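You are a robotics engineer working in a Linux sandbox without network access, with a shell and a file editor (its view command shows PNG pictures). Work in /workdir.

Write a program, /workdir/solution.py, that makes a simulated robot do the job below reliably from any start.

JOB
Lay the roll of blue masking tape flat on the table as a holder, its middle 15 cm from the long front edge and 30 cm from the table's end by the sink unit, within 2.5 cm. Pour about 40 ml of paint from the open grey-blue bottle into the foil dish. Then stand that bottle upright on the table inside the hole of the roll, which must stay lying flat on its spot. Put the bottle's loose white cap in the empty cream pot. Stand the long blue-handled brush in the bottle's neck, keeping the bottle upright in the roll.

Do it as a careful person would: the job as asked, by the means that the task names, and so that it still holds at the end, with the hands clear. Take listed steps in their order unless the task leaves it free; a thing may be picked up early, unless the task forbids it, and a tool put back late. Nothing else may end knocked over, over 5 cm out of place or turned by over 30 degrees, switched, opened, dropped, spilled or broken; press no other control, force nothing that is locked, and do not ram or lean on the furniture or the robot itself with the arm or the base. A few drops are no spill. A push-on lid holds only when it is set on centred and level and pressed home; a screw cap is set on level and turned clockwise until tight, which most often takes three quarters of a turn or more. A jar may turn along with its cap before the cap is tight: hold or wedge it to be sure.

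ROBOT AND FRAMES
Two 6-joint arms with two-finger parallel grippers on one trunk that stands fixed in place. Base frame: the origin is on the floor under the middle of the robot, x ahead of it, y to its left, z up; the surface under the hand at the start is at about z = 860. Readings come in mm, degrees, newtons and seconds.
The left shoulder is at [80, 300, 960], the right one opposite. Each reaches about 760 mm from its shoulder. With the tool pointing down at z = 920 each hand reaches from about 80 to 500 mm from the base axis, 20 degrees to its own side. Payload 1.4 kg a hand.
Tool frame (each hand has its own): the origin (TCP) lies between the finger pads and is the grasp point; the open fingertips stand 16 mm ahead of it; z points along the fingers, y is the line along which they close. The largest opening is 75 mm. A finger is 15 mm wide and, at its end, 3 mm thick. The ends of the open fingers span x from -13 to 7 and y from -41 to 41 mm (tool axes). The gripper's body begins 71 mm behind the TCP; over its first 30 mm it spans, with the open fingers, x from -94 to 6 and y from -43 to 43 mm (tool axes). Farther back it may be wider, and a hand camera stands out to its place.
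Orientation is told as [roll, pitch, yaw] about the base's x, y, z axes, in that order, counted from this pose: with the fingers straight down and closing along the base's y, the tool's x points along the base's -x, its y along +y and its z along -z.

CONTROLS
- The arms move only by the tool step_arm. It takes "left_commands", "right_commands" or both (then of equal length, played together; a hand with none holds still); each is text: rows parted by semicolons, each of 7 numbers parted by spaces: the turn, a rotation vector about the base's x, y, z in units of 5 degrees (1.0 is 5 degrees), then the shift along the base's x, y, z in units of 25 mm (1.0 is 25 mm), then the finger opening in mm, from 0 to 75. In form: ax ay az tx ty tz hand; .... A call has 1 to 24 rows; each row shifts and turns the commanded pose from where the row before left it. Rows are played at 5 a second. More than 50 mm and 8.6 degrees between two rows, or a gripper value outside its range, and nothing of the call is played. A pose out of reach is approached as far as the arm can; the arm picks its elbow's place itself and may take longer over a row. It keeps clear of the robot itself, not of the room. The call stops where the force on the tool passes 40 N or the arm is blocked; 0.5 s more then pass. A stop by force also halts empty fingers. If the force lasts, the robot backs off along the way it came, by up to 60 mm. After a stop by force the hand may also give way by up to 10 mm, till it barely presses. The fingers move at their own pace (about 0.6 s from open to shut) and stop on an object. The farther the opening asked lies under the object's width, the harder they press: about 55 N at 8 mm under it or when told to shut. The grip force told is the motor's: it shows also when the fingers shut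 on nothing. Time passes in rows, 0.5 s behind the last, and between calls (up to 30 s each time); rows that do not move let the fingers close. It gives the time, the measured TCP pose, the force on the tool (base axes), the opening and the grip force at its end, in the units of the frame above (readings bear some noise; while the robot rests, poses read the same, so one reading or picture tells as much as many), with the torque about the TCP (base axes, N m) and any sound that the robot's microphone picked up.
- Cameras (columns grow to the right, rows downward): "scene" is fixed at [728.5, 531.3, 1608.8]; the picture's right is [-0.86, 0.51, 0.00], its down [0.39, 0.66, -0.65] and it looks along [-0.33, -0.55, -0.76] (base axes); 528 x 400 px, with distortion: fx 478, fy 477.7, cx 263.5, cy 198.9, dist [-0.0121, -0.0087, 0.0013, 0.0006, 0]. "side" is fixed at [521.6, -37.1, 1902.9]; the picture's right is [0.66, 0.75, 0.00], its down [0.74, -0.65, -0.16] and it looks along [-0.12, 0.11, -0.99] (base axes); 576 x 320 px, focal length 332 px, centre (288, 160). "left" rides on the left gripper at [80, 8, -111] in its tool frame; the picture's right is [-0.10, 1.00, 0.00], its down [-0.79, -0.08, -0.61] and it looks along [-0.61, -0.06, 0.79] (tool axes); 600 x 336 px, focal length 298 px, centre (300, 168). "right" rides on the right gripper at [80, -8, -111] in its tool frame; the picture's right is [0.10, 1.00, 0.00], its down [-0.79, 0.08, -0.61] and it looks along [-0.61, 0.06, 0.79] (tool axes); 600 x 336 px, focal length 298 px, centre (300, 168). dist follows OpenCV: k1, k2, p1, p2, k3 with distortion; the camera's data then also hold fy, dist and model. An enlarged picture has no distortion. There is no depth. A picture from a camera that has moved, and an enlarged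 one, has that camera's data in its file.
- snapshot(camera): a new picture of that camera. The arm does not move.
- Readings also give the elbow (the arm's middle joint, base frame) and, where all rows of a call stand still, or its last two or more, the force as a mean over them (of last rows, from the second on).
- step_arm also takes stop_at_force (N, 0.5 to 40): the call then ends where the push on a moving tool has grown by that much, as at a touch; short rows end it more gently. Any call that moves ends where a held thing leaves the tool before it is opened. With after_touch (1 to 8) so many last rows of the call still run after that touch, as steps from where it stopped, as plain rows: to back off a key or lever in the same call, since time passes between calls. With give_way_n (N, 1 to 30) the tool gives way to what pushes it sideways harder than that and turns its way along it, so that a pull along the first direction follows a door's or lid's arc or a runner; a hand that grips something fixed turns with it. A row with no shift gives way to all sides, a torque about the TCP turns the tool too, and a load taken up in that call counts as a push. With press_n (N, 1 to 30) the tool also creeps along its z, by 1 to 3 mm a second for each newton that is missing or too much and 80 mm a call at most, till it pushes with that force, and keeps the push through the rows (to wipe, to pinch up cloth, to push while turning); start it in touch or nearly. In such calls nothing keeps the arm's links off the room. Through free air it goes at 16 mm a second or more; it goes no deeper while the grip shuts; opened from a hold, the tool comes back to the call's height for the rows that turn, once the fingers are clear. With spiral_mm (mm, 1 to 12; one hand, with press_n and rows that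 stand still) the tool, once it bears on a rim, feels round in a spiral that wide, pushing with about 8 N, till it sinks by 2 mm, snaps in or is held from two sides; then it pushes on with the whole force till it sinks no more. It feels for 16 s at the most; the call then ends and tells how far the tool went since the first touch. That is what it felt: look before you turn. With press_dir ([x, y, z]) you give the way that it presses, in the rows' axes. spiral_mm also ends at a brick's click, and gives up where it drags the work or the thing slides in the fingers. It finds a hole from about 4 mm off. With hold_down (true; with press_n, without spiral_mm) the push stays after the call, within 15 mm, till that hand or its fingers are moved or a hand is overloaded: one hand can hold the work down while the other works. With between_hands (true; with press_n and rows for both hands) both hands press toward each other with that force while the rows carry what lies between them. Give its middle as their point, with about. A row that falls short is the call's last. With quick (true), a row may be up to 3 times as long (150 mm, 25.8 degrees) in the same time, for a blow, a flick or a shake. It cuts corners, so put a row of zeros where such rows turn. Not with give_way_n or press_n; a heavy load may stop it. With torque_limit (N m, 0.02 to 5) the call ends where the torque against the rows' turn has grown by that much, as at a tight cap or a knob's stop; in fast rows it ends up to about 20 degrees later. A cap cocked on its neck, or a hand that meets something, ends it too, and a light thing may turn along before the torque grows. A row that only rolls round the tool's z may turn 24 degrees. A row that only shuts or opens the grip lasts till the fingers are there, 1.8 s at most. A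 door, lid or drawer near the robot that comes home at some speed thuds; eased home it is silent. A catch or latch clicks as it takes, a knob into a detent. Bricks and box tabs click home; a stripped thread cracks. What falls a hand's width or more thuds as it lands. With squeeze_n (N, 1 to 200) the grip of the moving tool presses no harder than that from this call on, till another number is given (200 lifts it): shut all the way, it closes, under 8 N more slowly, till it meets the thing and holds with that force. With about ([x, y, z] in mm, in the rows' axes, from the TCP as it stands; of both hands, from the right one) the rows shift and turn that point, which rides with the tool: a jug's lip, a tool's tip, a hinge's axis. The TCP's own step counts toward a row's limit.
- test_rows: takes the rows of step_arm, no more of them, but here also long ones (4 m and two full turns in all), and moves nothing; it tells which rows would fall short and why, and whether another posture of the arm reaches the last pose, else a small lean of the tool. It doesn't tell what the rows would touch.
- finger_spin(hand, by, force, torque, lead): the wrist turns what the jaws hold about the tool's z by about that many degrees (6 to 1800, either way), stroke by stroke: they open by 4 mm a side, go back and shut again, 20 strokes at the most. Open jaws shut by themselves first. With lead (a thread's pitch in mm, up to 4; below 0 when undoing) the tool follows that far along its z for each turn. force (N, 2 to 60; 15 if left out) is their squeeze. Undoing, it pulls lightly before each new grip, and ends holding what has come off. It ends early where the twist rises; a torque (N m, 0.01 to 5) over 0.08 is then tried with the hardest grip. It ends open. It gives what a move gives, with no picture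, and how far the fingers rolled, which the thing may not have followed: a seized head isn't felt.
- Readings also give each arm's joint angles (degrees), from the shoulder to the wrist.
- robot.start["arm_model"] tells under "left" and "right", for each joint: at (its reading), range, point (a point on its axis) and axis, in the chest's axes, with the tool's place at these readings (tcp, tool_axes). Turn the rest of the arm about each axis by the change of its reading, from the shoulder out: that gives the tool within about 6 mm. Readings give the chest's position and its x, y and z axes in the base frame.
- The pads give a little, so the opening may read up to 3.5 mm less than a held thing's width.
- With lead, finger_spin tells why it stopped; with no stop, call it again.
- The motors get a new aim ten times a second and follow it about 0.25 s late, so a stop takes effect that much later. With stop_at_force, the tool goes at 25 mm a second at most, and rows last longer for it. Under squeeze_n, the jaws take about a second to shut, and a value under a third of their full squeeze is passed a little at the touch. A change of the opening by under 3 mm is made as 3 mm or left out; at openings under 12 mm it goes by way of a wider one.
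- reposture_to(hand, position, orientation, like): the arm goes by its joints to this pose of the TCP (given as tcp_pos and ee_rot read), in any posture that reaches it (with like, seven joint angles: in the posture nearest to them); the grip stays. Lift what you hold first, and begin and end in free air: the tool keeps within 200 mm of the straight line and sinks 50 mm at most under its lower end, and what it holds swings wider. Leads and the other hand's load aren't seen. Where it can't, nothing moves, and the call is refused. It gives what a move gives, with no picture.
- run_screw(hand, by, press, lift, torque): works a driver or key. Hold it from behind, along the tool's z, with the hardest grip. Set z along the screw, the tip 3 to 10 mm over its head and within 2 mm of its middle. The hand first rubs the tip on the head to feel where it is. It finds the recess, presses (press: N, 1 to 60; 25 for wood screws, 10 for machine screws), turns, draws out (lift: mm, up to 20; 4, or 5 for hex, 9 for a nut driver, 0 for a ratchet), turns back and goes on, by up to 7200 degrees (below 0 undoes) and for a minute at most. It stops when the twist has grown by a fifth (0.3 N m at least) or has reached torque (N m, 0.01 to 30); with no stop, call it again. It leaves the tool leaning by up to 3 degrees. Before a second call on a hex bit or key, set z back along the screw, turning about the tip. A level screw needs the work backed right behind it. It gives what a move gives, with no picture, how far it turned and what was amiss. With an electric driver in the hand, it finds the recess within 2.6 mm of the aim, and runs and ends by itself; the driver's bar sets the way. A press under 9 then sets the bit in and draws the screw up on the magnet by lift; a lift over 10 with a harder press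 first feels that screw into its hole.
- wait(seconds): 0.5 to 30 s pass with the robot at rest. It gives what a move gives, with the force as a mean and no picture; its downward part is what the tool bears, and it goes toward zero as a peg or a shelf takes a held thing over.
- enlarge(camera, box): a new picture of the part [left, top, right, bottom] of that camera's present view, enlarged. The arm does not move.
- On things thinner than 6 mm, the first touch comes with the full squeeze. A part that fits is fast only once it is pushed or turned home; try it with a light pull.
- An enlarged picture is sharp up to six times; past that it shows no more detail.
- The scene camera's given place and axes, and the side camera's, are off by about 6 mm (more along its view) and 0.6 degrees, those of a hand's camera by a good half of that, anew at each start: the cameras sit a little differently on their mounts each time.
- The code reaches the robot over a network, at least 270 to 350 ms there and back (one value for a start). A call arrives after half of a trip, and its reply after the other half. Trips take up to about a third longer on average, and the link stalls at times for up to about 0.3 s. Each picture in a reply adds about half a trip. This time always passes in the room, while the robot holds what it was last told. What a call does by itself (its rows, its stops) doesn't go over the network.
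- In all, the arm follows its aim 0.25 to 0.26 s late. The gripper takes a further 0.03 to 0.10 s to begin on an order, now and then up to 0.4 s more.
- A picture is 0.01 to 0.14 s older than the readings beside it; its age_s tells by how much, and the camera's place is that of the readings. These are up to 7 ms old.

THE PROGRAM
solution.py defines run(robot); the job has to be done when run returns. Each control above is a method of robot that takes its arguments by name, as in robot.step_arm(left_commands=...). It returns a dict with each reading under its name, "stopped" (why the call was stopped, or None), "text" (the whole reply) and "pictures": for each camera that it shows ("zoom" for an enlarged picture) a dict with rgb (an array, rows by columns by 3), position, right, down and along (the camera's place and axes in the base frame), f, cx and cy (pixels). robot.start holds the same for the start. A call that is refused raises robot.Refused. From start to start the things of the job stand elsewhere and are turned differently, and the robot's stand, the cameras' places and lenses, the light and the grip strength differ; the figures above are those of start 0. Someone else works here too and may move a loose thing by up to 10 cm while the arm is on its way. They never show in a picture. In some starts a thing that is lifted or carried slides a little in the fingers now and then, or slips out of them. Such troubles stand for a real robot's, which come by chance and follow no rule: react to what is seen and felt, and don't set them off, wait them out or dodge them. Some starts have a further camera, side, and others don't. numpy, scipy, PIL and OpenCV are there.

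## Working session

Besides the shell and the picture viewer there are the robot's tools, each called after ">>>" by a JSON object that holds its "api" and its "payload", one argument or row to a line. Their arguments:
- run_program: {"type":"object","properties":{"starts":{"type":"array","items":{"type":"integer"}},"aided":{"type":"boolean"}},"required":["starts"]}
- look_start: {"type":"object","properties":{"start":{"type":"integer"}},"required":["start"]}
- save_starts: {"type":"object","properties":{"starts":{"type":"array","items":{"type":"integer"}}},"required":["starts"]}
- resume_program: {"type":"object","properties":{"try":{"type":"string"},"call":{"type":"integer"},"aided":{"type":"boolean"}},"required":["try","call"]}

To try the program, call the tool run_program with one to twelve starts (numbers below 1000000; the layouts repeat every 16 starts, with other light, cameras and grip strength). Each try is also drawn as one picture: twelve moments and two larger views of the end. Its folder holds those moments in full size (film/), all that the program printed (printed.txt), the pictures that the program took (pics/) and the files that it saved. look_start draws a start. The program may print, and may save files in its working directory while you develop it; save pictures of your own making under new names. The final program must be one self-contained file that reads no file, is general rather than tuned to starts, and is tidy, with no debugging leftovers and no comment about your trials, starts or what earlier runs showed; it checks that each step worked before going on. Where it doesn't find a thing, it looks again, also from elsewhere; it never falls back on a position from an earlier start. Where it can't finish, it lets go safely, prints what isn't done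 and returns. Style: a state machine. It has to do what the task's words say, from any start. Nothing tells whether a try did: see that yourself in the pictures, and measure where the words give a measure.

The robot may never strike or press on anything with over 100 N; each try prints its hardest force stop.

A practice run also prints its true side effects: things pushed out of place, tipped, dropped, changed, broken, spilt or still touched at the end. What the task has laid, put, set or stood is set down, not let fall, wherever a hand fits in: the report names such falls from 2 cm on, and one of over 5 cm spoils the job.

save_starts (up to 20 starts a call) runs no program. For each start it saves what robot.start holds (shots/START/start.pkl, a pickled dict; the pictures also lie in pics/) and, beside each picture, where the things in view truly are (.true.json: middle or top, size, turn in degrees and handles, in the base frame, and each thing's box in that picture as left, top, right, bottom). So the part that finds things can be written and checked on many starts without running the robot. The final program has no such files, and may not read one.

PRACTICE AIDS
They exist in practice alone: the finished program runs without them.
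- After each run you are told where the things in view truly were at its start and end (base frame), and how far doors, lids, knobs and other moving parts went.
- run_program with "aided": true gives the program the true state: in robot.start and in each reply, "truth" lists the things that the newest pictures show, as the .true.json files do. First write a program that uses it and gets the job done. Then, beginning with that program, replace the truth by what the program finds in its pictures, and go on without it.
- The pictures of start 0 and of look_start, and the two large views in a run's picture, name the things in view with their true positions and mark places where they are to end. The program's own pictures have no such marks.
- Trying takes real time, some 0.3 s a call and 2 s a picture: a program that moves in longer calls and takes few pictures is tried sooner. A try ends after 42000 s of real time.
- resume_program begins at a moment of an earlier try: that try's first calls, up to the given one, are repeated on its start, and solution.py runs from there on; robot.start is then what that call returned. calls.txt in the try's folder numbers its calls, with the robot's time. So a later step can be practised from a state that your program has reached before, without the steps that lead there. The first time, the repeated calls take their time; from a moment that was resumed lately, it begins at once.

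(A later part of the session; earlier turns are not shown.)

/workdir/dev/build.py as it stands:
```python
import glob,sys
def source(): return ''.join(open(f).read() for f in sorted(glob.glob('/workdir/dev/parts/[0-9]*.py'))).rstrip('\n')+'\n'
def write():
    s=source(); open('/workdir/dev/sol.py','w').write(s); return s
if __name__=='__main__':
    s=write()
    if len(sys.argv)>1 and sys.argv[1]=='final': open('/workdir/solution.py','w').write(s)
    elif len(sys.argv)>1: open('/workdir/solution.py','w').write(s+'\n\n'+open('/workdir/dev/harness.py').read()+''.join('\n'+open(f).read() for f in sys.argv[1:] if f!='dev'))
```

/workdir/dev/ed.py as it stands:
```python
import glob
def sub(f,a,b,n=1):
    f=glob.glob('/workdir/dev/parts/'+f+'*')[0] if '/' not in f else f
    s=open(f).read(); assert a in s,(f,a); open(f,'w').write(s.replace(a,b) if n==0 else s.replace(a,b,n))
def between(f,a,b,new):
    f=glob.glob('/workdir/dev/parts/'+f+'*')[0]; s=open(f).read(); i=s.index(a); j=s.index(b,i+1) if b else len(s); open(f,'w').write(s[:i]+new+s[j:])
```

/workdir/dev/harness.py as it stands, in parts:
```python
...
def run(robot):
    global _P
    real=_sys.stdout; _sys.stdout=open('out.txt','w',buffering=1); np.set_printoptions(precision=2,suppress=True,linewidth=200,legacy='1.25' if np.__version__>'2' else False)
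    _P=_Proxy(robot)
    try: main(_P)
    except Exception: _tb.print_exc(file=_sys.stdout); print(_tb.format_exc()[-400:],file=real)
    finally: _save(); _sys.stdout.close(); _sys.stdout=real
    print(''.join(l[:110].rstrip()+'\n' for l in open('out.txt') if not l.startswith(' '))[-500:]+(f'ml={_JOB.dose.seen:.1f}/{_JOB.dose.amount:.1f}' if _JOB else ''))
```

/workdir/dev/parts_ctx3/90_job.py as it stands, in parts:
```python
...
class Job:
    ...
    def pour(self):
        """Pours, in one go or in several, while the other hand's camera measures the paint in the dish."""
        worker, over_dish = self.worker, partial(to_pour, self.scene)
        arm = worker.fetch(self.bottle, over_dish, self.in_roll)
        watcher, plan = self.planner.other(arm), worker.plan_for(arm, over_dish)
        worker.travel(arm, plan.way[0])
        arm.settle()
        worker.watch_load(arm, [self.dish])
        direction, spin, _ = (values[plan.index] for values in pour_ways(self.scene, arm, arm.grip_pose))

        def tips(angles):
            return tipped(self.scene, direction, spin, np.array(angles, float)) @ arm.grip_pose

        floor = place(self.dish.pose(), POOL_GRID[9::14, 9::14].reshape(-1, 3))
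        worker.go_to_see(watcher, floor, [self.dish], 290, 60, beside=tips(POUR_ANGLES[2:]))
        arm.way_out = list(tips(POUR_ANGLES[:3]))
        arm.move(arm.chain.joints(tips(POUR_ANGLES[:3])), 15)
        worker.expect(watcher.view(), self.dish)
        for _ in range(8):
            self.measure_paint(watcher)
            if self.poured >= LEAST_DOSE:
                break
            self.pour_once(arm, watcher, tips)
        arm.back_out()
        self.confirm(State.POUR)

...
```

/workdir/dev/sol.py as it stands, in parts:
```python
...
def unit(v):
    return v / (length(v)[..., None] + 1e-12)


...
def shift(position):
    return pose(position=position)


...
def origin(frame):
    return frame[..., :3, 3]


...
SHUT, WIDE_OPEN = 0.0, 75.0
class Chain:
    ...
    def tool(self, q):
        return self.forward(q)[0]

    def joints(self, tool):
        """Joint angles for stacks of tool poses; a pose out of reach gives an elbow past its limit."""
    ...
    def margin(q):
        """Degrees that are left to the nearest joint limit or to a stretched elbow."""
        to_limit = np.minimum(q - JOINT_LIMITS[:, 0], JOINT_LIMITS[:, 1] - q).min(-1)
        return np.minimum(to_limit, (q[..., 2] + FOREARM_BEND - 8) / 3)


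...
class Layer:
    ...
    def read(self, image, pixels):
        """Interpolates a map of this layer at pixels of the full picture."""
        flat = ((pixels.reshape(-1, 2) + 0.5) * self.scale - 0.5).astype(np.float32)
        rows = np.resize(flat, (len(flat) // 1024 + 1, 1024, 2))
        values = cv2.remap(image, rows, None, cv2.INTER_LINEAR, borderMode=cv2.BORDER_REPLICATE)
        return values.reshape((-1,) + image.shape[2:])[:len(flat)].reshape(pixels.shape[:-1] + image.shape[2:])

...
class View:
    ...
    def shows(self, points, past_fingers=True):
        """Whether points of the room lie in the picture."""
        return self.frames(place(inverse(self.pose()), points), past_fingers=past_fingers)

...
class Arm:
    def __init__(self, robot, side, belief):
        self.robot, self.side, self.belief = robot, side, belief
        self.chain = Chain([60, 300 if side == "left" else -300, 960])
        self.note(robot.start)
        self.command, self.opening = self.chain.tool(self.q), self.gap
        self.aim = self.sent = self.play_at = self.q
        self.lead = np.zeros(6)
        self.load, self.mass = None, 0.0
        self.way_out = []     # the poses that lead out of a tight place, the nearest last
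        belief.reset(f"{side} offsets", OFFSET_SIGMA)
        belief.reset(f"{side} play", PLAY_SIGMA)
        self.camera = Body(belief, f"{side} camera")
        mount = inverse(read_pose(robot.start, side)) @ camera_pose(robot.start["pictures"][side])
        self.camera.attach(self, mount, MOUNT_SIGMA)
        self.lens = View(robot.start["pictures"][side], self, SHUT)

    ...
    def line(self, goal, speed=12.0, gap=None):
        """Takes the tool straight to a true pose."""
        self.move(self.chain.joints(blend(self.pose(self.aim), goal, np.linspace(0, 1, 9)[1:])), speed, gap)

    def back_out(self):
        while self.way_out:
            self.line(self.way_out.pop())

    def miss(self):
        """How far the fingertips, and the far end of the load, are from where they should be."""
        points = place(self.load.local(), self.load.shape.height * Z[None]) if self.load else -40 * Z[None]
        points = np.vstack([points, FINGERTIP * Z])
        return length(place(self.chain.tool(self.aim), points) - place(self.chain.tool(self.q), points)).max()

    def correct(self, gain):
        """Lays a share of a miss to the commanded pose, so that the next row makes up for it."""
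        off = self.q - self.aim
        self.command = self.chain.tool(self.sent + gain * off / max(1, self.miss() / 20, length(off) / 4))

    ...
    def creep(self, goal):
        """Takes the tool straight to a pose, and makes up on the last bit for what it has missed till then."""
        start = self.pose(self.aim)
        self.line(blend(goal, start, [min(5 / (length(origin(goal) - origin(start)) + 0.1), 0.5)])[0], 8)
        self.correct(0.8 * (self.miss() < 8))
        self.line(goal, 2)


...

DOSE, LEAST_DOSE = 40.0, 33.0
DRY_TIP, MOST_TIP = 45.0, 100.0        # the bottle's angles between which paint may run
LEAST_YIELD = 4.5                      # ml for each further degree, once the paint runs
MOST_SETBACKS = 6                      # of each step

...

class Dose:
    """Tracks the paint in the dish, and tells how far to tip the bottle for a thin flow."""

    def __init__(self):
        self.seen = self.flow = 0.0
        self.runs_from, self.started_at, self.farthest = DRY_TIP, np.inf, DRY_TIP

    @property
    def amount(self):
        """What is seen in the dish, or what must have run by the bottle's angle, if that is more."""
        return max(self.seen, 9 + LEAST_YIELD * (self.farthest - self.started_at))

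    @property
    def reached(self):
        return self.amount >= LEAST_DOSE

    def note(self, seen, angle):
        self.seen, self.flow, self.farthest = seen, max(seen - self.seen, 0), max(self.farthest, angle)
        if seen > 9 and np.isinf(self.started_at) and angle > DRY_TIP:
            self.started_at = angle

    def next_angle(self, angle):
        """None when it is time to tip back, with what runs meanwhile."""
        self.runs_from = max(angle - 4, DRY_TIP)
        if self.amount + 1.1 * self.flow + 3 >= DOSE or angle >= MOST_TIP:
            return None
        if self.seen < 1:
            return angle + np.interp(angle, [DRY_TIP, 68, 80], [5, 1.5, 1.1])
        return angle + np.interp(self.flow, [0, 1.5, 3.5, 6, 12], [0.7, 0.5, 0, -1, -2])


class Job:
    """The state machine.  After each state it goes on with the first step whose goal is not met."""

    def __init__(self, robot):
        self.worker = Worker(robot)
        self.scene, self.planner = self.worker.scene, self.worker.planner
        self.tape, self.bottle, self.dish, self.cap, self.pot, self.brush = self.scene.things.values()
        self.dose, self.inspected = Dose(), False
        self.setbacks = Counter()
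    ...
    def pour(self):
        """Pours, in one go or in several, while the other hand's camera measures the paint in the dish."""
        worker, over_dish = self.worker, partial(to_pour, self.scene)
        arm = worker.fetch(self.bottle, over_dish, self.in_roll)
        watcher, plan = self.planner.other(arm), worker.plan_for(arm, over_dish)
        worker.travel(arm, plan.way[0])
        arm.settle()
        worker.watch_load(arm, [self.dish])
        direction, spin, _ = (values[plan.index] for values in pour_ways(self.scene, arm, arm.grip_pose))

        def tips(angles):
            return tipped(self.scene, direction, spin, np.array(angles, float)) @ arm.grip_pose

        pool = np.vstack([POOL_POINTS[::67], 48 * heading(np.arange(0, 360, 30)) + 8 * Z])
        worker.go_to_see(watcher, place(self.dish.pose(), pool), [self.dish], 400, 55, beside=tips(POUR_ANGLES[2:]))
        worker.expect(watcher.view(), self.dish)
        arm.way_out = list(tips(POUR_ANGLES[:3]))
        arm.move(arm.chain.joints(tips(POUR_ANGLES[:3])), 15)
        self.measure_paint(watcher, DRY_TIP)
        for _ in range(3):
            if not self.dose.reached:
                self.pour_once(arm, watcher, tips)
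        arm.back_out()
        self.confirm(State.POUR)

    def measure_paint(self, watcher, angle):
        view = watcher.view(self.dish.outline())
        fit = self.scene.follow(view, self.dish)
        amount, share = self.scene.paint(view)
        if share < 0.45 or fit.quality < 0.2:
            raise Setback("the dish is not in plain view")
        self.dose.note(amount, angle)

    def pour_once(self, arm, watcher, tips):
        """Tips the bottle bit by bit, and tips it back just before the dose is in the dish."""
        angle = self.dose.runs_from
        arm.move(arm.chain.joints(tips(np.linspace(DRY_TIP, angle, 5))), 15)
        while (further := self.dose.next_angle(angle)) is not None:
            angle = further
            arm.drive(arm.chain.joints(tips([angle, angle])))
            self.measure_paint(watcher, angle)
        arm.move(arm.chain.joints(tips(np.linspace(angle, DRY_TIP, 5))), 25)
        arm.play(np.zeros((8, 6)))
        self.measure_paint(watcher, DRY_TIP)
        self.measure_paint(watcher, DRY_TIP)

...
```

```bash
cd /workdir/dev; cp -r parts parts_ctx4; python - <<'EOF'
from ed import *
sub('55',"self.command, self.opening = self.chain.tool(self.q), self.gap","self.command, self.opening = self.chain.tool(self.q), WIDE_OPEN")
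sub('55',"self.correct(0.8 * (self.miss() < 8))","self.correct(0.8 * (self.miss() < 14))")
between('90','DOSE, LEAST_DOSE','MOST_SETBACKS','''DOSE, LEAST_DOSE = 40.0, 29.0          # ml; paint that starts anew comes with a gush, so a small lack is not made up
NEARLY_COVERED = 26.0                  # ml; as the pool reaches the dish's wall, its growth hardly shows for a while
DRY_TIP, MOST_TIP = 45.0, 100.0        # the bottle's angles between which paint may run
LEAST_YIELD = 4.5                      # ml for each further degree, once the paint runs
GUSH = 9.0                             # ml from one look to the next, when the paint starts to run
''')
between('90','class Dose:','class Job:','''class Dose:
    """Tracks the paint in the dish from look to look, and tells how far to tip the bottle for a thin flow."""

    def __init__(self):
        self.amount, self.flows = 0.0, [0.0] * 3
        self.runs_from, self.started_at, self.farthest = DRY_TIP, np.inf, DRY_TIP

    @property
    def reached(self):
        return self.amount >= LEAST_DOSE

    def note(self, seen, angle):
        """Takes the amount that is seen, or what must have run by the bottle's angle or by the flow, if that is more."""
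        pouring, recent_flow = angle > DRY_TIP, np.mean(self.flows[-2:])
        self.farthest = max(self.farthest, angle)
        if pouring and seen > GUSH:
            self.started_at = min(self.started_at, angle)
        amount = max(seen, GUSH + LEAST_YIELD * (self.farthest - self.started_at))
        if pouring and self.amount > NEARLY_COVERED and recent_flow > 1:
            amount = max(amount, self.amount + recent_flow)
        self.flows.append(max(amount - self.amount, 0) * pouring)
        self.amount = amount

    def next_angle(self, angle):
        """None when it is time to tip back, with what runs meanwhile."""
        self.runs_from, flow = max(angle - 4, DRY_TIP), self.flows[-1]
        starting = flow > 2 and np.mean(self.flows[-3:-1]) < 1
        if self.amount + 1.1 * max(flow, GUSH * starting) + 4.5 >= DOSE or angle >= MOST_TIP:
            return None
        if self.amount < 1:
            return angle + np.interp(angle, [DRY_TIP, 68, 80], [5, 1.5, 1.1])
        return angle + np.interp(flow, [0, 3, 5, 9, 13], [0.8, 0.45, 0.1, -0.7, -1.5])


''')
sub('/workdir/dev/harness.py',"f'ml={_JOB.dose.seen:.1f}/{_JOB.dose.amount:.1f}'","f'ml={_JOB.dose.amount:.1f}'")
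EOF
python build.py; cat > t_dose.py <<'EOF'
import sys,re,glob; sys.path.insert(0,'.')
import numpy as np, sol
for f in sorted(glob.glob('../runs/'+sys.argv[1]+'*/out.txt')):
    rows=[tuple(map(float,m)) for m in re.findall(r'angle=([\d.]+) ml=([\d.]+)',open(f).read())]
    if not rows: continue
    d=sol.Dose(); out=[]
    for a,m in rows:
        d.note(m,a if a>46 else 45)
        if m>1: out.append(f'{m}({d.amount:.0f})')
        if a>46 and d.next_angle(a) is None: out.append('STOP'); break
    print(f.split('/')[2],' '.join(out[-9:]),'| then',[m for a,m in rows[len(d.flows)-3:]])
EOF
python t_dose.py 019
```

```text
019_start177 13.6(14) 27.9(28) STOP | then [40.5, 40.5]
019_start182 12.8(13) 14.8(15) 17.2(17) 21.7(22) 24.2(24) 26.2(26) 30.5(30) 31.7(34) STOP | then [32.0, 34.5, 49.5, 48.8]
019_start183 15.2(15) 16.2(16) 18.6(19) 21.1(21) 23.6(24) 26.8(27) 30.9(31) 30.7(35) STOP | then [31.9, 32.2, 34.2, 39.3, 51.7, 51.7]
019_start185 14.3(14) 15.6(16) 18.1(18) 20.2(20) 23.2(23) 24.2(24) 28.2(28) 32.1(32) STOP | then [33.5, 35.1, 41.5, 51.7, 51.0]
019_start186 21.3(21) 21.3(21) 21.3(21) 21.3(23) 21.3(24) 22.3(28) 21.7(31) 22.3(34) STOP | then [27.9, 44.5, 53.9, 53.9]
019_start188 11.3(11) 13.4(13) 15.3(15) 17.7(18) 22.2(22) 25.8(26) 29.8(30) 30.7(34) STOP | then [31.3, 31.3, 30.8, 34.0, 51.7, 51.7]
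019_start189 12.8(13) 15.5(16) 17.9(18) 21.1(21) 23.0(23) 26.5(26) 28.5(29) 31.9(32) STOP | then [32.0, 34.0, 38.6, 51.0, 51.0]
019_start191 7.6(8) 17.1(17) 20.5(21) 22.3(22) 23.2(23) 27.4(27) 30.6(31) 31.2(34) STOP | then [30.7, 34.6, 41.5, 41.5]
```

```bash
cd /workdir/dev; python - <<'EOF'
from ed import *
sub('90',"LEAST_YIELD = 4.5                      # ml for each further degree, once the paint runs\n","MOST_FURTHER = 11.0                    # degrees; once the paint runs, this much more surely gives the dose\n")
between('90','class Dose:','class Job:','''class Dose:
    """Tracks the paint in the dish from look to look, and tells how far to tip the bottle for a thin flow."""

    def __init__(self):
        self.amount, self.flows = 0.0, [0.0] * 3
        self.runs_from, self.most_tip = DRY_TIP, MOST_TIP

    @property
    def reached(self):
        return self.amount >= LEAST_DOSE

    def note(self, seen, pouring):
        """Takes the amount that is seen, or what must have run by the recent flow while that hardly shows."""
        recent_flow = np.mean(self.flows[-2:])
        hidden = pouring and self.amount > NEARLY_COVERED and recent_flow > 1
        amount = max(seen, self.amount + recent_flow) if hidden else seen
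        self.flows.append(max(amount - self.amount, 0) * pouring)
        self.amount = amount

    def next_angle(self, angle):
        """None when it is time to tip back, with what runs meanwhile."""
        self.runs_from, flow = max(angle - 4, DRY_TIP), self.flows[-1]
        if flow > 1 and self.amount > GUSH:
            self.most_tip = min(self.most_tip, angle + MOST_FURTHER)
        starting = flow > 2 and np.mean(self.flows[-3:-1]) < 1
        if self.amount + 1.1 * max(flow, GUSH * starting) + 4.5 >= DOSE or angle >= self.most_tip:
            return None
        if self.amount < 1:
            return angle + np.interp(angle, [DRY_TIP, 68, 80], [5, 1.5, 1.1])
        return angle + np.interp(flow, [0, 3, 5, 9, 13], [0.8, 0.45, 0.1, -0.7, -1.5])


''')
sub('90',"self.measure_paint(watcher, DRY_TIP)","self.measure_paint(watcher)",0)
sub('90',"def measure_paint(self, watcher, angle):","def measure_paint(self, watcher, pouring=False):")
sub('90',"self.dose.note(amount, angle)","self.dose.note(amount, pouring)")
sub('90',"self.measure_paint(watcher, angle)","self.measure_paint(watcher, pouring=True)")
sub('/workdir/dev/t_dose.py',"d.note(m,a if a>46 else 45)","d.note(m,a>46)")
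EOF
python build.py; python t_dose.py 019; cat parts/60_scene.py | sed -n 1,149p
```

```text
019_start177 13.6(14) 27.9(28) STOP | then [40.5, 40.5]
019_start182 12.8(13) 14.8(15) 17.2(17) 21.7(22) 24.2(24) 26.2(26) 30.5(30) 31.7(34) STOP | then [32.0, 34.5, 49.5, 48.8]
019_start183 15.2(15) 16.2(16) 18.6(19) 21.1(21) 23.6(24) 26.8(27) 30.9(31) 30.7(35) STOP | then [31.9, 32.2, 34.2, 39.3, 51.7, 51.7]
019_start185 14.3(14) 15.6(16) 18.1(18) 20.2(20) 23.2(23) 24.2(24) 28.2(28) 32.1(32) STOP | then [33.5, 35.1, 41.5, 51.7, 51.0]
019_start186 21.3(21) 21.3(21) 21.3(21) 21.3(21) 22.3(22) 21.7(22) 22.3(22) 27.9(28) STOP | then [44.5, 53.9, 53.9]
019_start188 11.3(11) 13.4(13) 15.3(15) 17.7(18) 22.2(22) 25.8(26) 29.8(30) 30.7(34) STOP | then [31.3, 31.3, 30.8, 34.0, 51.7, 51.7]
019_start189 12.8(13) 15.5(16) 17.9(18) 21.1(21) 23.0(23) 26.5(26) 28.5(29) 31.9(32) STOP | then [32.0, 34.0, 38.6, 51.0, 51.0]
019_start191 7.6(8) 17.1(17) 20.5(20) 22.3(22) 23.2(23) 27.4(27) 30.6(31) 31.2(34) STOP | then [30.7, 34.6, 41.5, 41.5]
# ----------------------------------------------------------------------------------------------------
# Finding and following the things and the table's corner
# ----------------------------------------------------------------------------------------------------

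# The least quality of a fit: where it is expected, when it is sought, to rule out a better one, when it isn't sought.
CONFIRMED, FOUND, SURE, PLAIN = 0.33, 0.45, 0.55, 0.62
IN_HAND_SIGMA = np.array([1.5, 1.5, 0, 1.5, 1.5, 2.0])
ROUGH = np.diag(np.square([2.0, 2.0, 2.0, 5.0, 5.0, 5.0]))
REACH = 740.0
TAPE_SPOT = np.array([150.0, -300.0, 0.0])     # from the table's corner: in from the front edge, and along it

# Where a thing rests in the vessel that it is meant for, and how surely.
BERTHS = {"cap": ("pot", shift(4 * Z), [0, 0, 0, 8, 8, 1]),
          "brush": ("bottle", shift(229 * Z) @ turn(X, 180.0), [6, 6, 0, 12, 12, 4])}

# The thick paint spreads over the dish's floor as a round pool of even depth; after that it rises up the wall.
DISH_FLOOR, DISH_FLARE = 42.0, 0.75
POOL_DEPTH, POOL_CROWN = 5.3, 0.5      # the crown is how far the pool stands over its edge on the wall
POOL_POINTS = vector(*grid(np.arange(-44, 44.1, 1.5), np.arange(-44, 44.1, 1.5)), 0.8 * POOL_DEPTH)
POOL_POINTS = POOL_POINTS[length(POOL_POINTS) < 44]
POOL_CENTRES = vector(*grid(np.arange(-21, 22, 3), np.arange(-21, 22, 3)), 0.8 * POOL_DEPTH)
POOL_LEVELS = np.arange(POOL_DEPTH, 20, 0.1)


class Scene:
    def __init__(self, belief, arms):
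        self.belief, self.arms = belief, arms
        self.top = TableTop(belief)
        self.things = {name: Thing(belief, name, shape) for name, shape in SHAPES.items()}
        self.corner = Body(belief, "corner", TABLE_WIRE)     # x runs in from the front edge, y out over the sink end
        spots = vector(*grid(np.arange(250, 800, 4), np.arange(-700, 700, 4)), 0)
        self.spots = spots[np.min([length((spots - arm.chain.root)[:, :2]) for arm in arms], 0) < REACH]

    def others(self, *things):
        return [thing for thing in self.things.values() if thing.known and thing not in things]

    def visibility(self, view, thing=None):
        """A test of which points a view shows, past the other things and the other arm."""
        eye = origin(view.pose())
        blockers = [(other.shape, inverse(other.pose())) for other in self.others(thing)]
        balls = np.vstack([arm.bulk(load=False) for arm in self.arms if arm is not view.arm])

        def visible(points):
            result = shadowed(points, eye, balls, 0)
            for shape, back in blockers:
                local, local_eye = place(back, points), place(back, eye[None])[0]
                near = length(np.cross(unit(local - local_eye), shape.height / 2 * Z - local_eye)) < shape.size / 2 + 2
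                if near.any():
                    result[near] |= shape.covers(local[near], local_eye)
            return view.shows(points) & ~result

        return visible

    def prior(self, view, body):
        """How the belief's errors move a body in a view, and the spread that they and the fit's own give."""
        view.arm.fade_play(view.q)
        frame, middle, floor = body.pose(), body.middle, body.shape.floor
        jacobian = self.belief.jacobian(body.errors(frame)) - self.belief.jacobian(view.errors(frame))
        sight = middle - origin(view.pose())
        facing = shift(middle) @ turn(Z, bearing(sight)) @ turn(Y, np.degrees(np.arccos(unit(sight)[2])))
        root = adjoint(facing, frame) * [floor[0], floor[0], floor[0] / 2, floor[1], floor[1], floor[2] * length(sight)]
        return jacobian, jacobian @ self.belief.covariance @ jacobian.T + root @ root.T

    def follow(self, view, body, search=None, visible=None, slack=np.zeros(6)):
        """Fits a body where it is expected, give or take some slack, and takes the fit in if it is a good one."""
        jacobian, spread = self.prior(view, body)
        spread += np.diag(np.square(slack))
        fit = Fit(view, body.shape, body.pose(), spread, visible or self.visibility(view, body))
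        fit.run(spread if search is None else search)
        fit.good = fit.quality > CONFIRMED and fit.twist @ np.linalg.solve(spread, fit.twist) < 30
        if fit.good:
            self.belief.loosen(body.name, slack)
            self.belief.update(jacobian, spread, fit.twist, fit.information)
        return fit

    def follow_load(self, view, thing):
        """Finds how a held thing sits by now: as it did, or slid or sunk in the fingers.  Tells whether it is seen."""
        fit = self.follow(view, thing, slack=0.7 * IN_HAND_SIGMA)
        if fit.good and fit.quality > SURE:
            return True
        spread, visible = self.prior(view, thing)[1], self.visibility(view, thing)
        most_sunk = min(thing.outline()[:, 2].min() - self.top.height, np.ptp(thing.outline()[:, 2]) / 2)
        guesses = [(shift(-sunk * Z) @ thing.pose(), spread + np.diag(np.square(slide * IN_HAND_SIGMA)))
                   for sunk in np.arange(0, max(most_sunk, 0) + 3, 12) for slide in (3.0, 7.0)]
        best = max((Fit(view, thing.shape, *guess, visible).run(guess[1]) for guess in guesses), key=attrgetter("quality"))
        if best.quality < max(FOUND, fit.good * (fit.quality + 0.08)):
            return fit.good
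        thing.attach(thing.carrier, inverse(thing.carrier.pose()) @ best.pose, 3 * IN_HAND_SIGMA)
        return self.follow(view, thing).good

    def check_mount(self, view):
        """Learns from the open fingers in a picture how the camera sits on the hand."""
        fingers = Body(self.belief, "fingers", finger_wire(view.arm.gap))
        fingers.attach(view.arm, np.eye(4), np.zeros(6))
        return self.follow(view, fingers, visible=lambda points: view.shows(points, past_fingers=False))

    def find_corner(self, views):
        """Finds the table's front edge and its sink end as the lines on its top that the views agree on."""
        def support(frames, line):
            """By frame, the mean edge agreement along a line; the frames' last index steps across the line."""
            total, count = 0, 0
            for view in views:
                seen = view.shows(place(frames.reshape(-1, 4, 4), line).reshape(-1, 3)).reshape(frames.shape[:-2] + (-1,))
                layer = view.layer(1)
                pixels, normals = view.edge_pixels(inverse(view.pose()) @ frames, line, unit(line[-1] - line[0]))
                total = total + maximum_filter1d(np.sum(layer.agreement(layer.outlines, pixels, normals) * seen, -1), 5)
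                count = count + maximum_filter1d(seen.sum(-1), 5)
            return total / (count + 20)

        inner = min(thing.middle[0] for thing in self.others())
        yaws, steps = np.arange(-6, 6.1, 0.75)[:, None], np.arange(0, 400, 2.0)
        frames = self.top.pose() @ shift(vector(inner + 30 - steps, 0, 0)) @ turn(Z, yaws) @ shift(400 * Y)
        scores = support(frames, FRONT_EDGE[:65])
        front = frames[np.unravel_index(scores.argmax(), scores.shape)]
        inner = max(place(inverse(front), thing.middle[None])[0, 1] for thing in self.others())
        frames = front @ shift((inner + 1.5 * steps[:, None]) * Y)
        end_scores = support(frames, END_EDGE)
        if min(scores.max(), end_scores.max()) > 0.22:
            corner = inverse(self.top.pose()) @ frames[end_scores.argmax()]
            self.corner.attach(self.top, corner, [0, 0, 0.6, 5, 5, 0])
            for view in views:
                self.follow(view, self.corner)

    def appraise(self, view, thing, guess):
        """The quality and the resting pose of a thing's fit near a guess, whatever is believed of it."""
        fit = Fit(view, thing.shape, self.top.pose() @ guess, 4 * ROUGH, self.visibility(view, thing)).run(ROUGH)
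        eye, axis = origin(view.pose()), np.array([0 * Z, thing.shape.height * Z])
        ends, heights = place(fit.pose, axis), place(self.top.pose() @ guess, axis)[:, 2:]
        ends = eye + (ends - eye) * (heights - eye[2]) / (ends[:, 2:] - eye[2])
        return fit.quality, thing.resting_pose(ends.mean(0), bearing(ends[1] - ends[0]))

    def candidates(self, view, thing, near=None):
        """(quality, resting pose) of the places in a view that look like a thing, the best first."""
        spots = self.spots if near is None else self.spots[length((self.spots - near)[:, :2]) < 180]
        result = []
        for guess in likely_poses(view, thing, self.top, spots, 4):
            ways = [guess, guess @ END_FOR_END] if thing.shape.lying else [guess]
            result.append(max((self.appraise(view, thing, way) for way in ways), key=itemgetter(0)))
        return sorted(result, key=itemgetter(0), reverse=True)

    def adopt(self, view, thing, offset):
        thing.rest(self.top, offset, 25.0)
        return self.follow(view, thing, ROUGH)

    def discover(self, view, thing, least=FOUND):
        """Searches a view for a thing that is not where it was."""
        found = self.candidates(view, thing, thing.middle)
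        return bool(found) and found[0][0] > least and self.adopt(view, thing, found[0][1]).good
```

```bash
cd /workdir/dev; python - <<'EOF'
from ed import *
sub('55','''    def back_out(self):
        while self.way_out:
            self.line(self.way_out.pop())
''','''    def back_out(self):
        """Leaves a tight place through the poses of the way out, drawn in toward the shoulder if they are out of reach."""
        while self.way_out:
            goal = self.way_out.pop()
            goals = shift(np.arange(0, 60, 3.0)[:, None] * unit(self.chain.root - origin(goal))) @ goal
            self.line(goals[np.argmax(self.chain.margin(self.chain.joints(goals)) > 0)])
''')
EOF
python build.py; python -m pyflakes sol.py 2>&1 | head; python - <<'EOF'
import re,ast
s=open('/workdir/dev/sol.py').read()
t=ast.parse(s)
names=set()
for n in ast.walk(t):
    if isinstance(n,(ast.FunctionDef,ast.ClassDef)): names.add(n.name)
    if isinstance(n,ast.alias): names.add((n.asname or n.name).split('.')[0])
    if isinstance(n,ast.Name) and isinstance(n.ctx,ast.Store): names.add(n.id)
    if isinstance(n,ast.Attribute) and isinstance(n.ctx,ast.Store): names.add(n.attr)
print([n for n in names if len(re.findall(r'\b'+n+r'\b',s))<2])
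print(max(map(len,s.split('\n'))), len(s.split('\n')), [i+1 for i,l in enumerate(s.split('\n')) if len(l)>122])
EOF
sed -n 1,40p parts/10_geometry.py
```

```text
python3.13: No module named pyflakes
['distance_transform_edt', 'binary_opening', '__getitem__', 'wrap', '__bool__']
123 2146 [736, 1014, 1132]
"""Lay out a tape roll, pour paint, stand the bottle in the roll, put its cap away and stand a brush in it.

The hand cameras find each thing by fitting its outline.  Every fit also feeds one Kalman filter that
learns how far the arms and their cameras truly are from their readings, so that all moves are planned
in true places.  The job itself is the state machine `Job` at the end of this file.

Units: millimetres, degrees, seconds, millilitres.  Poses are 4 x 4 matrices, often stacked.
"""
import itertools
from collections import Counter
from dataclasses import dataclass, field
from enum import Enum
from functools import cached_property, partial
from operator import attrgetter, itemgetter

import cv2
import numpy as np
from scipy.ndimage import binary_opening, distance_transform_edt, maximum_filter1d
from scipy.spatial.distance import cdist
from scipy.spatial.transform import Rotation

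# ----------------------------------------------------------------------------------------------------
# Geometry
# ----------------------------------------------------------------------------------------------------

X, Y, Z = np.eye(3)


def length(v):
    return np.linalg.norm(v, axis=-1)


def unit(v):
    return v / (length(v)[..., None] + 1e-12)


def vector(x, y, z):
    return np.stack(np.broadcast_arrays(x, y, z), -1).astype(float)
```

```bash
cd /workdir/dev; sed -n 40,129p parts/10_geometry.py; cat parts/20_belief.py; sed -n '736p;1014p;1132p' sol.py
```

```text
def heading(degrees):
    return vector(np.cos(np.radians(degrees)), np.sin(np.radians(degrees)), 0)


def bearing(v):
    return np.degrees(np.arctan2(v[..., 1], v[..., 0]))


def wrap(degrees):
    return (degrees + 180) % 360 - 180


def ramp(value, low, high):
    return np.clip((value - low) / (high - low), 0, 1)


def grid(*axes):
    """Every combination of the axes' values, as one flat array for each axis."""
    return [a.ravel().astype(float) for a in np.meshgrid(*axes, indexing="ij")]


def pose(rotation=np.eye(3), position=np.zeros(3)):
    stack = np.broadcast_shapes(np.shape(rotation)[:-2], np.shape(position)[:-1])
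    result = np.zeros(stack + (4, 4))
    result[..., :3, :3], result[..., :3, 3], result[..., 3, 3] = rotation, position, 1
    return result


def shift(position):
    return pose(position=position)


def turn(axis, degrees):
    rotvec = axis * np.radians(degrees)[..., None]
    return pose(Rotation.from_rotvec(rotvec.reshape(-1, 3)).as_matrix().reshape(rotvec.shape + (3,)))


def origin(frame):
    return frame[..., :3, 3]


def axis_of(frame, index):
    return frame[..., :3, index]


def inverse(frame):
    back = np.swapaxes(frame[..., :3, :3], -1, -2)
    return pose(back, -(back @ frame[..., :3, 3:])[..., 0])


def place(frame, points):
    """Points of a frame (or of each of a stack of frames) in the frame's parent."""
    return points @ np.swapaxes(frame[..., :3, :3], -1, -2) + frame[..., None, :3, 3]


def twist(xi):
    """The pose of a rotation vector (degrees) and a shift."""
    return shift(xi[..., 3:]) @ turn(xi[..., :3], 1.0)


def untwist(frame):
    return np.concatenate([Rotation.from_matrix(frame[..., :3, :3]).as_rotvec(degrees=True), origin(frame)], -1)


def twists_in(frame, axes, pivots):
    """Columns of what one degree about each axis through its pivot does to a frame, in that frame."""
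    motion = np.radians(np.cross(axes, origin(frame) - pivots))
    return np.hstack([axes @ frame[:3, :3], motion @ frame[:3, :3]]).T


def adjoint(source, frame):
    """Turns a twist of the frame `source` into the twist that it gives `frame`."""
    axes = source[:3, :3].T
    return np.hstack([twists_in(frame, axes, origin(source)), np.vstack([np.zeros((3, 3)), (axes @ frame[:3, :3]).T])])


def blend(first, last, fractions):
    """Poses on the straight way between two poses."""
    return first @ twist(untwist(inverse(first) @ last) * np.asarray(fractions)[:, None])


TOOL_DOWN = pose(np.diag([-1.0, 1.0, -1.0]))


def tool_pose(position, azimuth, tilt, roll=0.0):
    """A tool that leans by `tilt` from straight down toward `azimuth` and is rolled about its fingers."""
    return shift(position) @ turn(Z, azimuth) @ turn(-Y, tilt) @ TOOL_DOWN @ turn(Z, roll)


# ----------------------------------------------------------------------------------------------------
# What is believed about the robot and the things
# ----------------------------------------------------------------------------------------------------

TABLE_HEIGHT = 860.0


class Belief:
    """A Kalman filter over named blocks of small errors."""

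    def __init__(self):
        self.mean, self.covariance, self.slots = np.zeros(0), np.zeros((0, 0)), {}

    def __getitem__(self, name):
        return self.mean[self.slots[name]]

    def reset(self, name, sigma):
        if name not in self.slots:
            self.slots[name] = slice(len(self.mean), len(self.mean) + len(sigma))
            self.mean = np.pad(self.mean, (0, len(sigma)))
            self.covariance = np.pad(self.covariance, (0, len(sigma)))
        self.fade(name, sigma, 0.0)

    def fade(self, name, sigma, kept):
        """Keeps only a share of what is known of a block."""
        slot = self.slots[name]
        self.mean[slot] *= kept
        self.covariance[slot] *= kept
        self.covariance[:, slot] *= kept
        self.loosen(name, np.sqrt(1 - kept ** 2) * np.asarray(sigma))

    def loosen(self, name, sigma):
        self.covariance[self.slots[name], self.slots[name]] += np.diag(np.square(sigma, dtype=float))

    def jacobian(self, blocks):
        result = np.zeros((6, len(self.mean)))
        for name, columns in blocks.items():
            result[:, self.slots[name]] = columns
        return result

    def update(self, jacobian, spread, found, information):
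        """Takes in a twist `found` under the prior `spread` by a fit with that much information."""
        link = self.covariance @ jacobian.T
        self.mean += link @ np.linalg.solve(spread, found)
        self.covariance -= link @ information @ np.linalg.solve(np.eye(6) + spread @ information, link.T)
        self.covariance = (self.covariance + self.covariance.T) / 2


class TableTop:
    """The level plane that resting things stand on."""

    def __init__(self, belief):
        self.belief = belief
        belief.reset("height", [2.0])

    @property
    def height(self):
        return TABLE_HEIGHT + self.belief["height"][0]

    def pose(self):
        return shift(self.height * Z)

    def errors(self, frame):
        return {"height": adjoint(np.eye(4), frame)[:, 5:]}


class Body:
    """A frame that rides on a carrier (the table top or a hand) and is known up to a twist."""

    def __init__(self, belief, name, shape=None):
        self.belief, self.name, self.shape, self.carrier, self.offset = belief, name, shape, None, None

    @property
    def known(self):
        return self.carrier is not None

    @property
    def middle(self):
        return place(self.pose(), self.shape.height / 2 * Z[None])[0]

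    def attach(self, carrier, offset, sigma):
        self.carrier, self.offset = carrier, offset
        self.belief.reset(self.name, sigma)

    def local(self):
        return self.offset @ twist(self.belief[self.name])

    def pose(self):
        return self.carrier.pose() @ self.local()

    def errors(self, frame):
        return {**self.carrier.errors(frame), self.name: adjoint(self.pose(), frame)}


            outline = (outline + agreement(layer.outlines, template.rib_points, template.rib_tangents, self.rib_shown)) / 2
        """Leaves a tight place through the poses of the way out, drawn in toward the shoulder if they are out of reach."""
        best = max((Fit(view, thing.shape, *guess, visible).run(guess[1]) for guess in guesses), key=attrgetter("quality"))
```

```bash
cd /workdir/dev; cat parts/40_things.py
```

```text
# ----------------------------------------------------------------------------------------------------
# The things of the job, each a solid of revolution about its own z
# ----------------------------------------------------------------------------------------------------

BLUE, NAVY, CREAM, PALE, TEAL, ORANGE, PAINT, GRAIN = range(8)
OUTWARD, UPWARD, INWARD = 0, 90, 180


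@dataclass
class Shape:
    """Radii and heights of what can be seen of a thing.  A facing is an angle from OUTWARD to INWARD."""
    profile: list                                # (radius, z) along the outer wall
    rings: list                                  # circular edges: (radius, z, facings of the faces beside it)
    patches: list                                # (colour cue, weight, radius, z, facing)
    solids: list                                 # bounding tubes: (inner radius, outer radius, bottom, top)
    halo: tuple                                  # (colour cue, weight) of what lies just around the thing
    floor: tuple = (0.3, 0.3, 0.006)             # least error of a fit: degrees, mm, share of the distance
    ribs: list = field(default_factory=list)     # fluted walls: (radius, z, facing)
    lying: bool = False

    @property
    def height(self):
        return self.profile[-1][1]

    @property
    def radius(self):
        return max(radius for radius, _ in self.profile)

    @property
    def size(self):
        return np.hypot(self.height, 2 * self.radius)

    def template(self, eye, step):
        return Template(self, eye, step)

    def distance(self, points):
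        """Signed distance of points, in the thing's frame, from its bounding tubes."""
        r, z = length(points[..., :2]), points[..., 2]
        result = np.full(r.shape, np.inf)
        for inner, outer, bottom, top in self.solids:
            beside = np.maximum(r - outer, inner - r) if inner else r - outer
            beyond = np.maximum(z - top, bottom - z)
            gap = np.hypot(np.maximum(beside, 0), np.maximum(beyond, 0)) + np.minimum(np.maximum(beside, beyond), 0)
            result = np.minimum(result, gap)
        return result

    def covers(self, points, eye, behind=False, margin=1.5):
        """Whether the thing lies on the sight line before (or also behind) each point."""
        ray = unit(points - eye)
        nearest = np.sum((self.height / 2 * Z - eye) * ray, -1)
        steps = nearest[:, None] + np.linspace(-0.5, 0.5, 41) * self.size
        hit = self.distance(eye + steps[..., None] * ray[:, None]) < margin
        return np.any(hit & (behind | (steps < length(points - eye)[:, None] - 3)), -1)

    def balls(self):
        """Balls (x, y, z, radius) that fill the bounding tubes."""
        result = []
        for inner, outer, bottom, top in self.solids:
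            radius = min((outer - inner) / (2 if inner else 1), (top - bottom) / 2)
            around = heading(np.arange(0, 360, 20)) * (outer - radius) if outer > radius else np.zeros((1, 3))
            for z in np.linspace(bottom + radius, top - radius, 1 + int((top - bottom) / max(radius, 10))):
                result.append(np.c_[around + z * Z, np.full(len(around), radius)])
        return np.vstack(result)


SHAPES = {
    "tape": Shape(
        profile=[(55.3, 0), (55.3, 24.5)],
        rings=[(55.3, 24.5, (OUTWARD, UPWARD)), (41, 24.5, (UPWARD,)), (38, 24.5, (UPWARD,)), (55.3, 0, (OUTWARD,))],
        patches=[(BLUE, 0.7, 48, 24.5, UPWARD), (BLUE, 0.3, 55.3, 12, OUTWARD), (BLUE, -0.5, 33, 24.5, UPWARD)],
        solids=[(38, 55.3, 0, 24.5)], halo=(BLUE, -0.5)),
    "bottle": Shape(
        profile=[(25.3, 4), (25.3, 110), (24, 119), (20, 127), (11.5, 133), (11.5, 146)],
        rings=[(11.5, 146, (OUTWARD, UPWARD)), (25.3, 79.5, (OUTWARD,)), (25.3, 77.3, (OUTWARD,)),
               (25.3, 16.3, (OUTWARD,)), (25.3, 12.5, (OUTWARD,))],
        patches=[(TEAL, 0.2, 23, 121, 25), (TEAL, 0.15, 11.5, 140, OUTWARD), (BLUE, 0.25, 25.3, 84, OUTWARD),
                 (BLUE, -0.25, 25.3, 71, OUTWARD), (ORANGE, 0.2, 25.3, 78.4, OUTWARD),
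                 (ORANGE, 0.2, 25.3, 14.4, OUTWARD), (PALE, -0.3, 25.3, 90, OUTWARD)],
        solids=[(0, 25.5, 0, 126), (0, 11.5, 120, 146)], halo=(TEAL, -0.2)),
    "dish": Shape(
        profile=[(42.5, 0), (60.5, 24)],
        rings=[(60.5, 24, (UPWARD,))],
        patches=[(GRAIN, 0.5, 51, 12, 143), (GRAIN, 0.5, 58, 24, UPWARD), (BLUE, -0.3, 57, 23, UPWARD),
                 (CREAM, -0.3, 57, 23, UPWARD)],
        ribs=[(48, 8, 143), (53, 15, 143)],
        solids=[(0, 61, 0, 24)], halo=(GRAIN, -0.8), floor=(2.0, 1.5, 0.04)),
    "cap": Shape(
        profile=[(15, 0), (15, 17)],
        rings=[(15, 17, (OUTWARD, UPWARD)), (15, 0, (OUTWARD,))],
        patches=[(PALE, 0.5, 11, 17, UPWARD), (PALE, 0.2, 4, 17, UPWARD), (PALE, 0.3, 15, 9, OUTWARD)],
        solids=[(0, 15.3, 0, 17)], halo=(PALE, -0.9), floor=(2.0, 0.4, 0.025)),
    "pot": Shape(
        profile=[(28.5, 0), (33.4, 60)],
        rings=[(33.4, 60, (OUTWARD, UPWARD)), (28.5, 0, (OUTWARD,))],
        patches=[(CREAM, 0.25, 29.5, 12, OUTWARD), (CREAM, 0.25, 32, 45, OUTWARD), (CREAM, 0.3, 28, 60, UPWARD),
                 (CREAM, 0.2, 12, 60, UPWARD)],
        solids=[(0, 33.4, 0, 60)], halo=(CREAM, -0.6), floor=(0.7, 0.4, 0.015)),
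    "brush": Shape(
        profile=[(1.7, 0), (3.2, 55), (4.2, 110), (4.5, 135), (3.5, 166), (2.8, 196), (3.2, 205), (0.8, 225)],
        rings=[(1.0, 0, (OUTWARD,)), (3.3, 166, (OUTWARD,)), (0.5, 225, (OUTWARD,))],
        patches=[(cue, weight / 16, 0, z, OUTWARD) for z in range(8, 166, 10) for cue, weight in ((BLUE, 1), (NAVY, -1))]
        + [(BLUE, -0.1, 0, z, OUTWARD) for z in (-16, -8, 174, 182, 190)],
        solids=[(0, 4, 0, 225)], halo=(BLUE, -0.8), floor=(0.3, 0.5, 0.02), lying=True),
}

HANDLE_LENGTH = 166.0
END_FOR_END = shift(HANDLE_LENGTH * Z) @ turn(X, 180.0)     # turns the brush round about its handle's middle


class Template:
    """The edges and colour samples that a shape shows to an eye, in the shape's frame."""

    def __init__(self, shape, eye, step):
        self.eye, self.step = eye, step
        edges = [] if shape.ribs else self.flanks(shape)
        for radius, z, facings in shape.rings:
            points, outward = self.circle(radius, z, facings, 0.12, step)
            edges.append((points, np.cross(Z, outward)))
        self.points, self.tangents = (np.vstack(part) for part in zip(*edges))
        ribs = [(np.zeros((0, 3)), np.zeros((0, 3)))]
        for radius, z, facing in shape.ribs:
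            points, outward = self.circle(radius, z, (facing,), 0.4, 2 * step)
            ribs.append((points, np.cos(np.radians(facing)) * Z - np.sin(np.radians(facing)) * outward))
        self.rib_points, self.rib_tangents = (np.vstack(part) for part in zip(*ribs))

        samples = [(cue, weight, self.circle(radius, z, (facing,), 0.25, max(step, radius / 3))[0])
                   for cue, weight, radius, z, facing in shape.patches]
        every = max(1, len(self.points) // 40)
        aside = 6 * unit(np.cross(self.tangents, self.points - eye))[::every]
        around = np.vstack([self.points[::every] + aside, self.points[::every] - aside])
        samples.append((*shape.halo, around[~shape.covers(around, eye, behind=True, margin=2.5)]))
        self.spots = np.vstack([points for _, _, points in samples])
        self.cues = np.concatenate([np.full(len(points), cue) for cue, _, points in samples])
        self.weights = np.concatenate([np.full(len(points), w / max(len(points), 1)) for _, w, points in samples])

    def circle(self, radius, z, facings, steepness, step):
        """The points of a circle where one of the faces is turned to the eye, and their outward directions."""
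        if radius == 0:
            return z * Z[None], X[None]
        count = int(np.clip(2 * np.pi * radius / step, 8, 120))
        outward = heading(bearing(self.eye) + np.arange(count) * 360 / count)
        points = radius * outward + z * Z
        sight = unit(self.eye - points)
        shown = np.any([np.sum((np.cos(a) * outward + np.sin(a) * Z) * sight, -1) > steepness
                        for a in np.radians(facings)], 0)
        return points[shown], outward[shown]

    def flanks(self, shape):
        """The two lines on each piece of the profile where the sight grazes it."""
        edges = []
        for (r0, z0), (r1, z1) in itertools.pairwise(shape.profile):
            cosine = (r0 + (r1 - r0) * (self.eye[2] - z0) / (z1 - z0)) / max(length(self.eye[:2]), 1)
            if abs(cosine) < 0.85:
                for side in (-1, 1):
                    outward = heading(bearing(self.eye) + side * np.degrees(np.arccos(cosine)))
                    low, high = r0 * outward + z0 * Z, r1 * outward + z1 * Z
                    count = int(np.clip(length(np.cross(high - low, unit(self.eye - low))) / self.step, 1, 30))
                    shares = (np.arange(count)[:, None] + 0.5) / count
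                    edges.append((low + shares * (high - low), np.tile(unit(high - low), (count, 1))))
        return edges


class Wire:
    """A shape that is nothing but some fixed lines; it is its own template."""
    height, ribs = 0.0, ()
    rib_points = rib_tangents = spots = np.zeros((0, 3))
    cues, weights = np.zeros(0, int), np.zeros(0)

    def __init__(self, lines, floor):
        self.points = np.vstack(lines)
        self.tangents = np.vstack([unit(np.gradient(line, axis=0)) for line in lines])
        self.floor = floor

    def template(self, eye, step):
        return self


def finger_wire(gap):
    """The outer and the inner outline of both open fingers, as the hand's camera sees them."""
    z = np.arange(15, -30, -2.5)
    outer = np.interp(-z, [-15, 0, 6, 12, 36], [3.1, 5.8, 6.9, 8.3, 18.3])
    inner = np.interp(-z, [-15, -13, -6, 0, 12, 28], [-0.1, -0.8, -0.9, -1.2, -1.3, -0.8])
    back = np.interp(-z, [-16, -10, 0, 11, 36], [2, -6, -12, -19, -38])
    return Wire([vector(x, side * (gap / 2 + y), z) for side in (-1, 1) for x, y in ((5, outer), (back, inner))],
                (0.5, 0.3, 0.006))


FRONT_EDGE = vector(1.5, np.arange(-25, -1000, -12), 0)
END_EDGE = vector(np.arange(25, 300, 8), -1.5, 0)
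TABLE_WIRE = Wire([FRONT_EDGE, END_EDGE], (0.3, 2.0, 0.01))


class Thing(Body):
    """One of the things of the job."""

    def resting_pose(self, spot, yaw=0.0):
        """The pose, from the table top, of the thing at rest with its middle over a spot."""
        over = shift(spot * [1, 1, 0]) @ turn(Z, yaw)
        if self.shape.lying:
            return over @ shift(self.shape.radius * Z) @ turn(Y, 90.0) @ shift(-self.shape.height / 2 * Z)
        return over

    def rest(self, top, offset, sigma):
        """Notes that the thing rests on the table, within about `sigma` of a pose."""
        if self.shape.lying:
            self.attach(top, offset, [min(sigma, 5), 0.4, 0, 0.6, sigma, sigma])
        else:
            self.attach(top, offset, [0, 0, 0, sigma, sigma, 0])

    def outline(self):
        """Some points all over the thing's outer wall."""
        heights = np.linspace(0, self.shape.height, 3 + int(self.shape.height // 60))
        radii = np.interp(heights, *np.transpose(self.shape.profile)[::-1])
        points = radii[:, None, None] * heading(np.arange(0, 360, 60)) + heights[:, None, None] * Z
        return place(self.pose(), points.reshape(-1, 3))

    def balls(self):
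        balls = self.shape.balls()
        return np.c_[place(self.pose(), balls[:, :3]), balls[:, 3]]

    def distance(self, points):
        return self.shape.distance(place(inverse(self.pose()), points.reshape(-1, 3))).reshape(points.shape[:-1])
```

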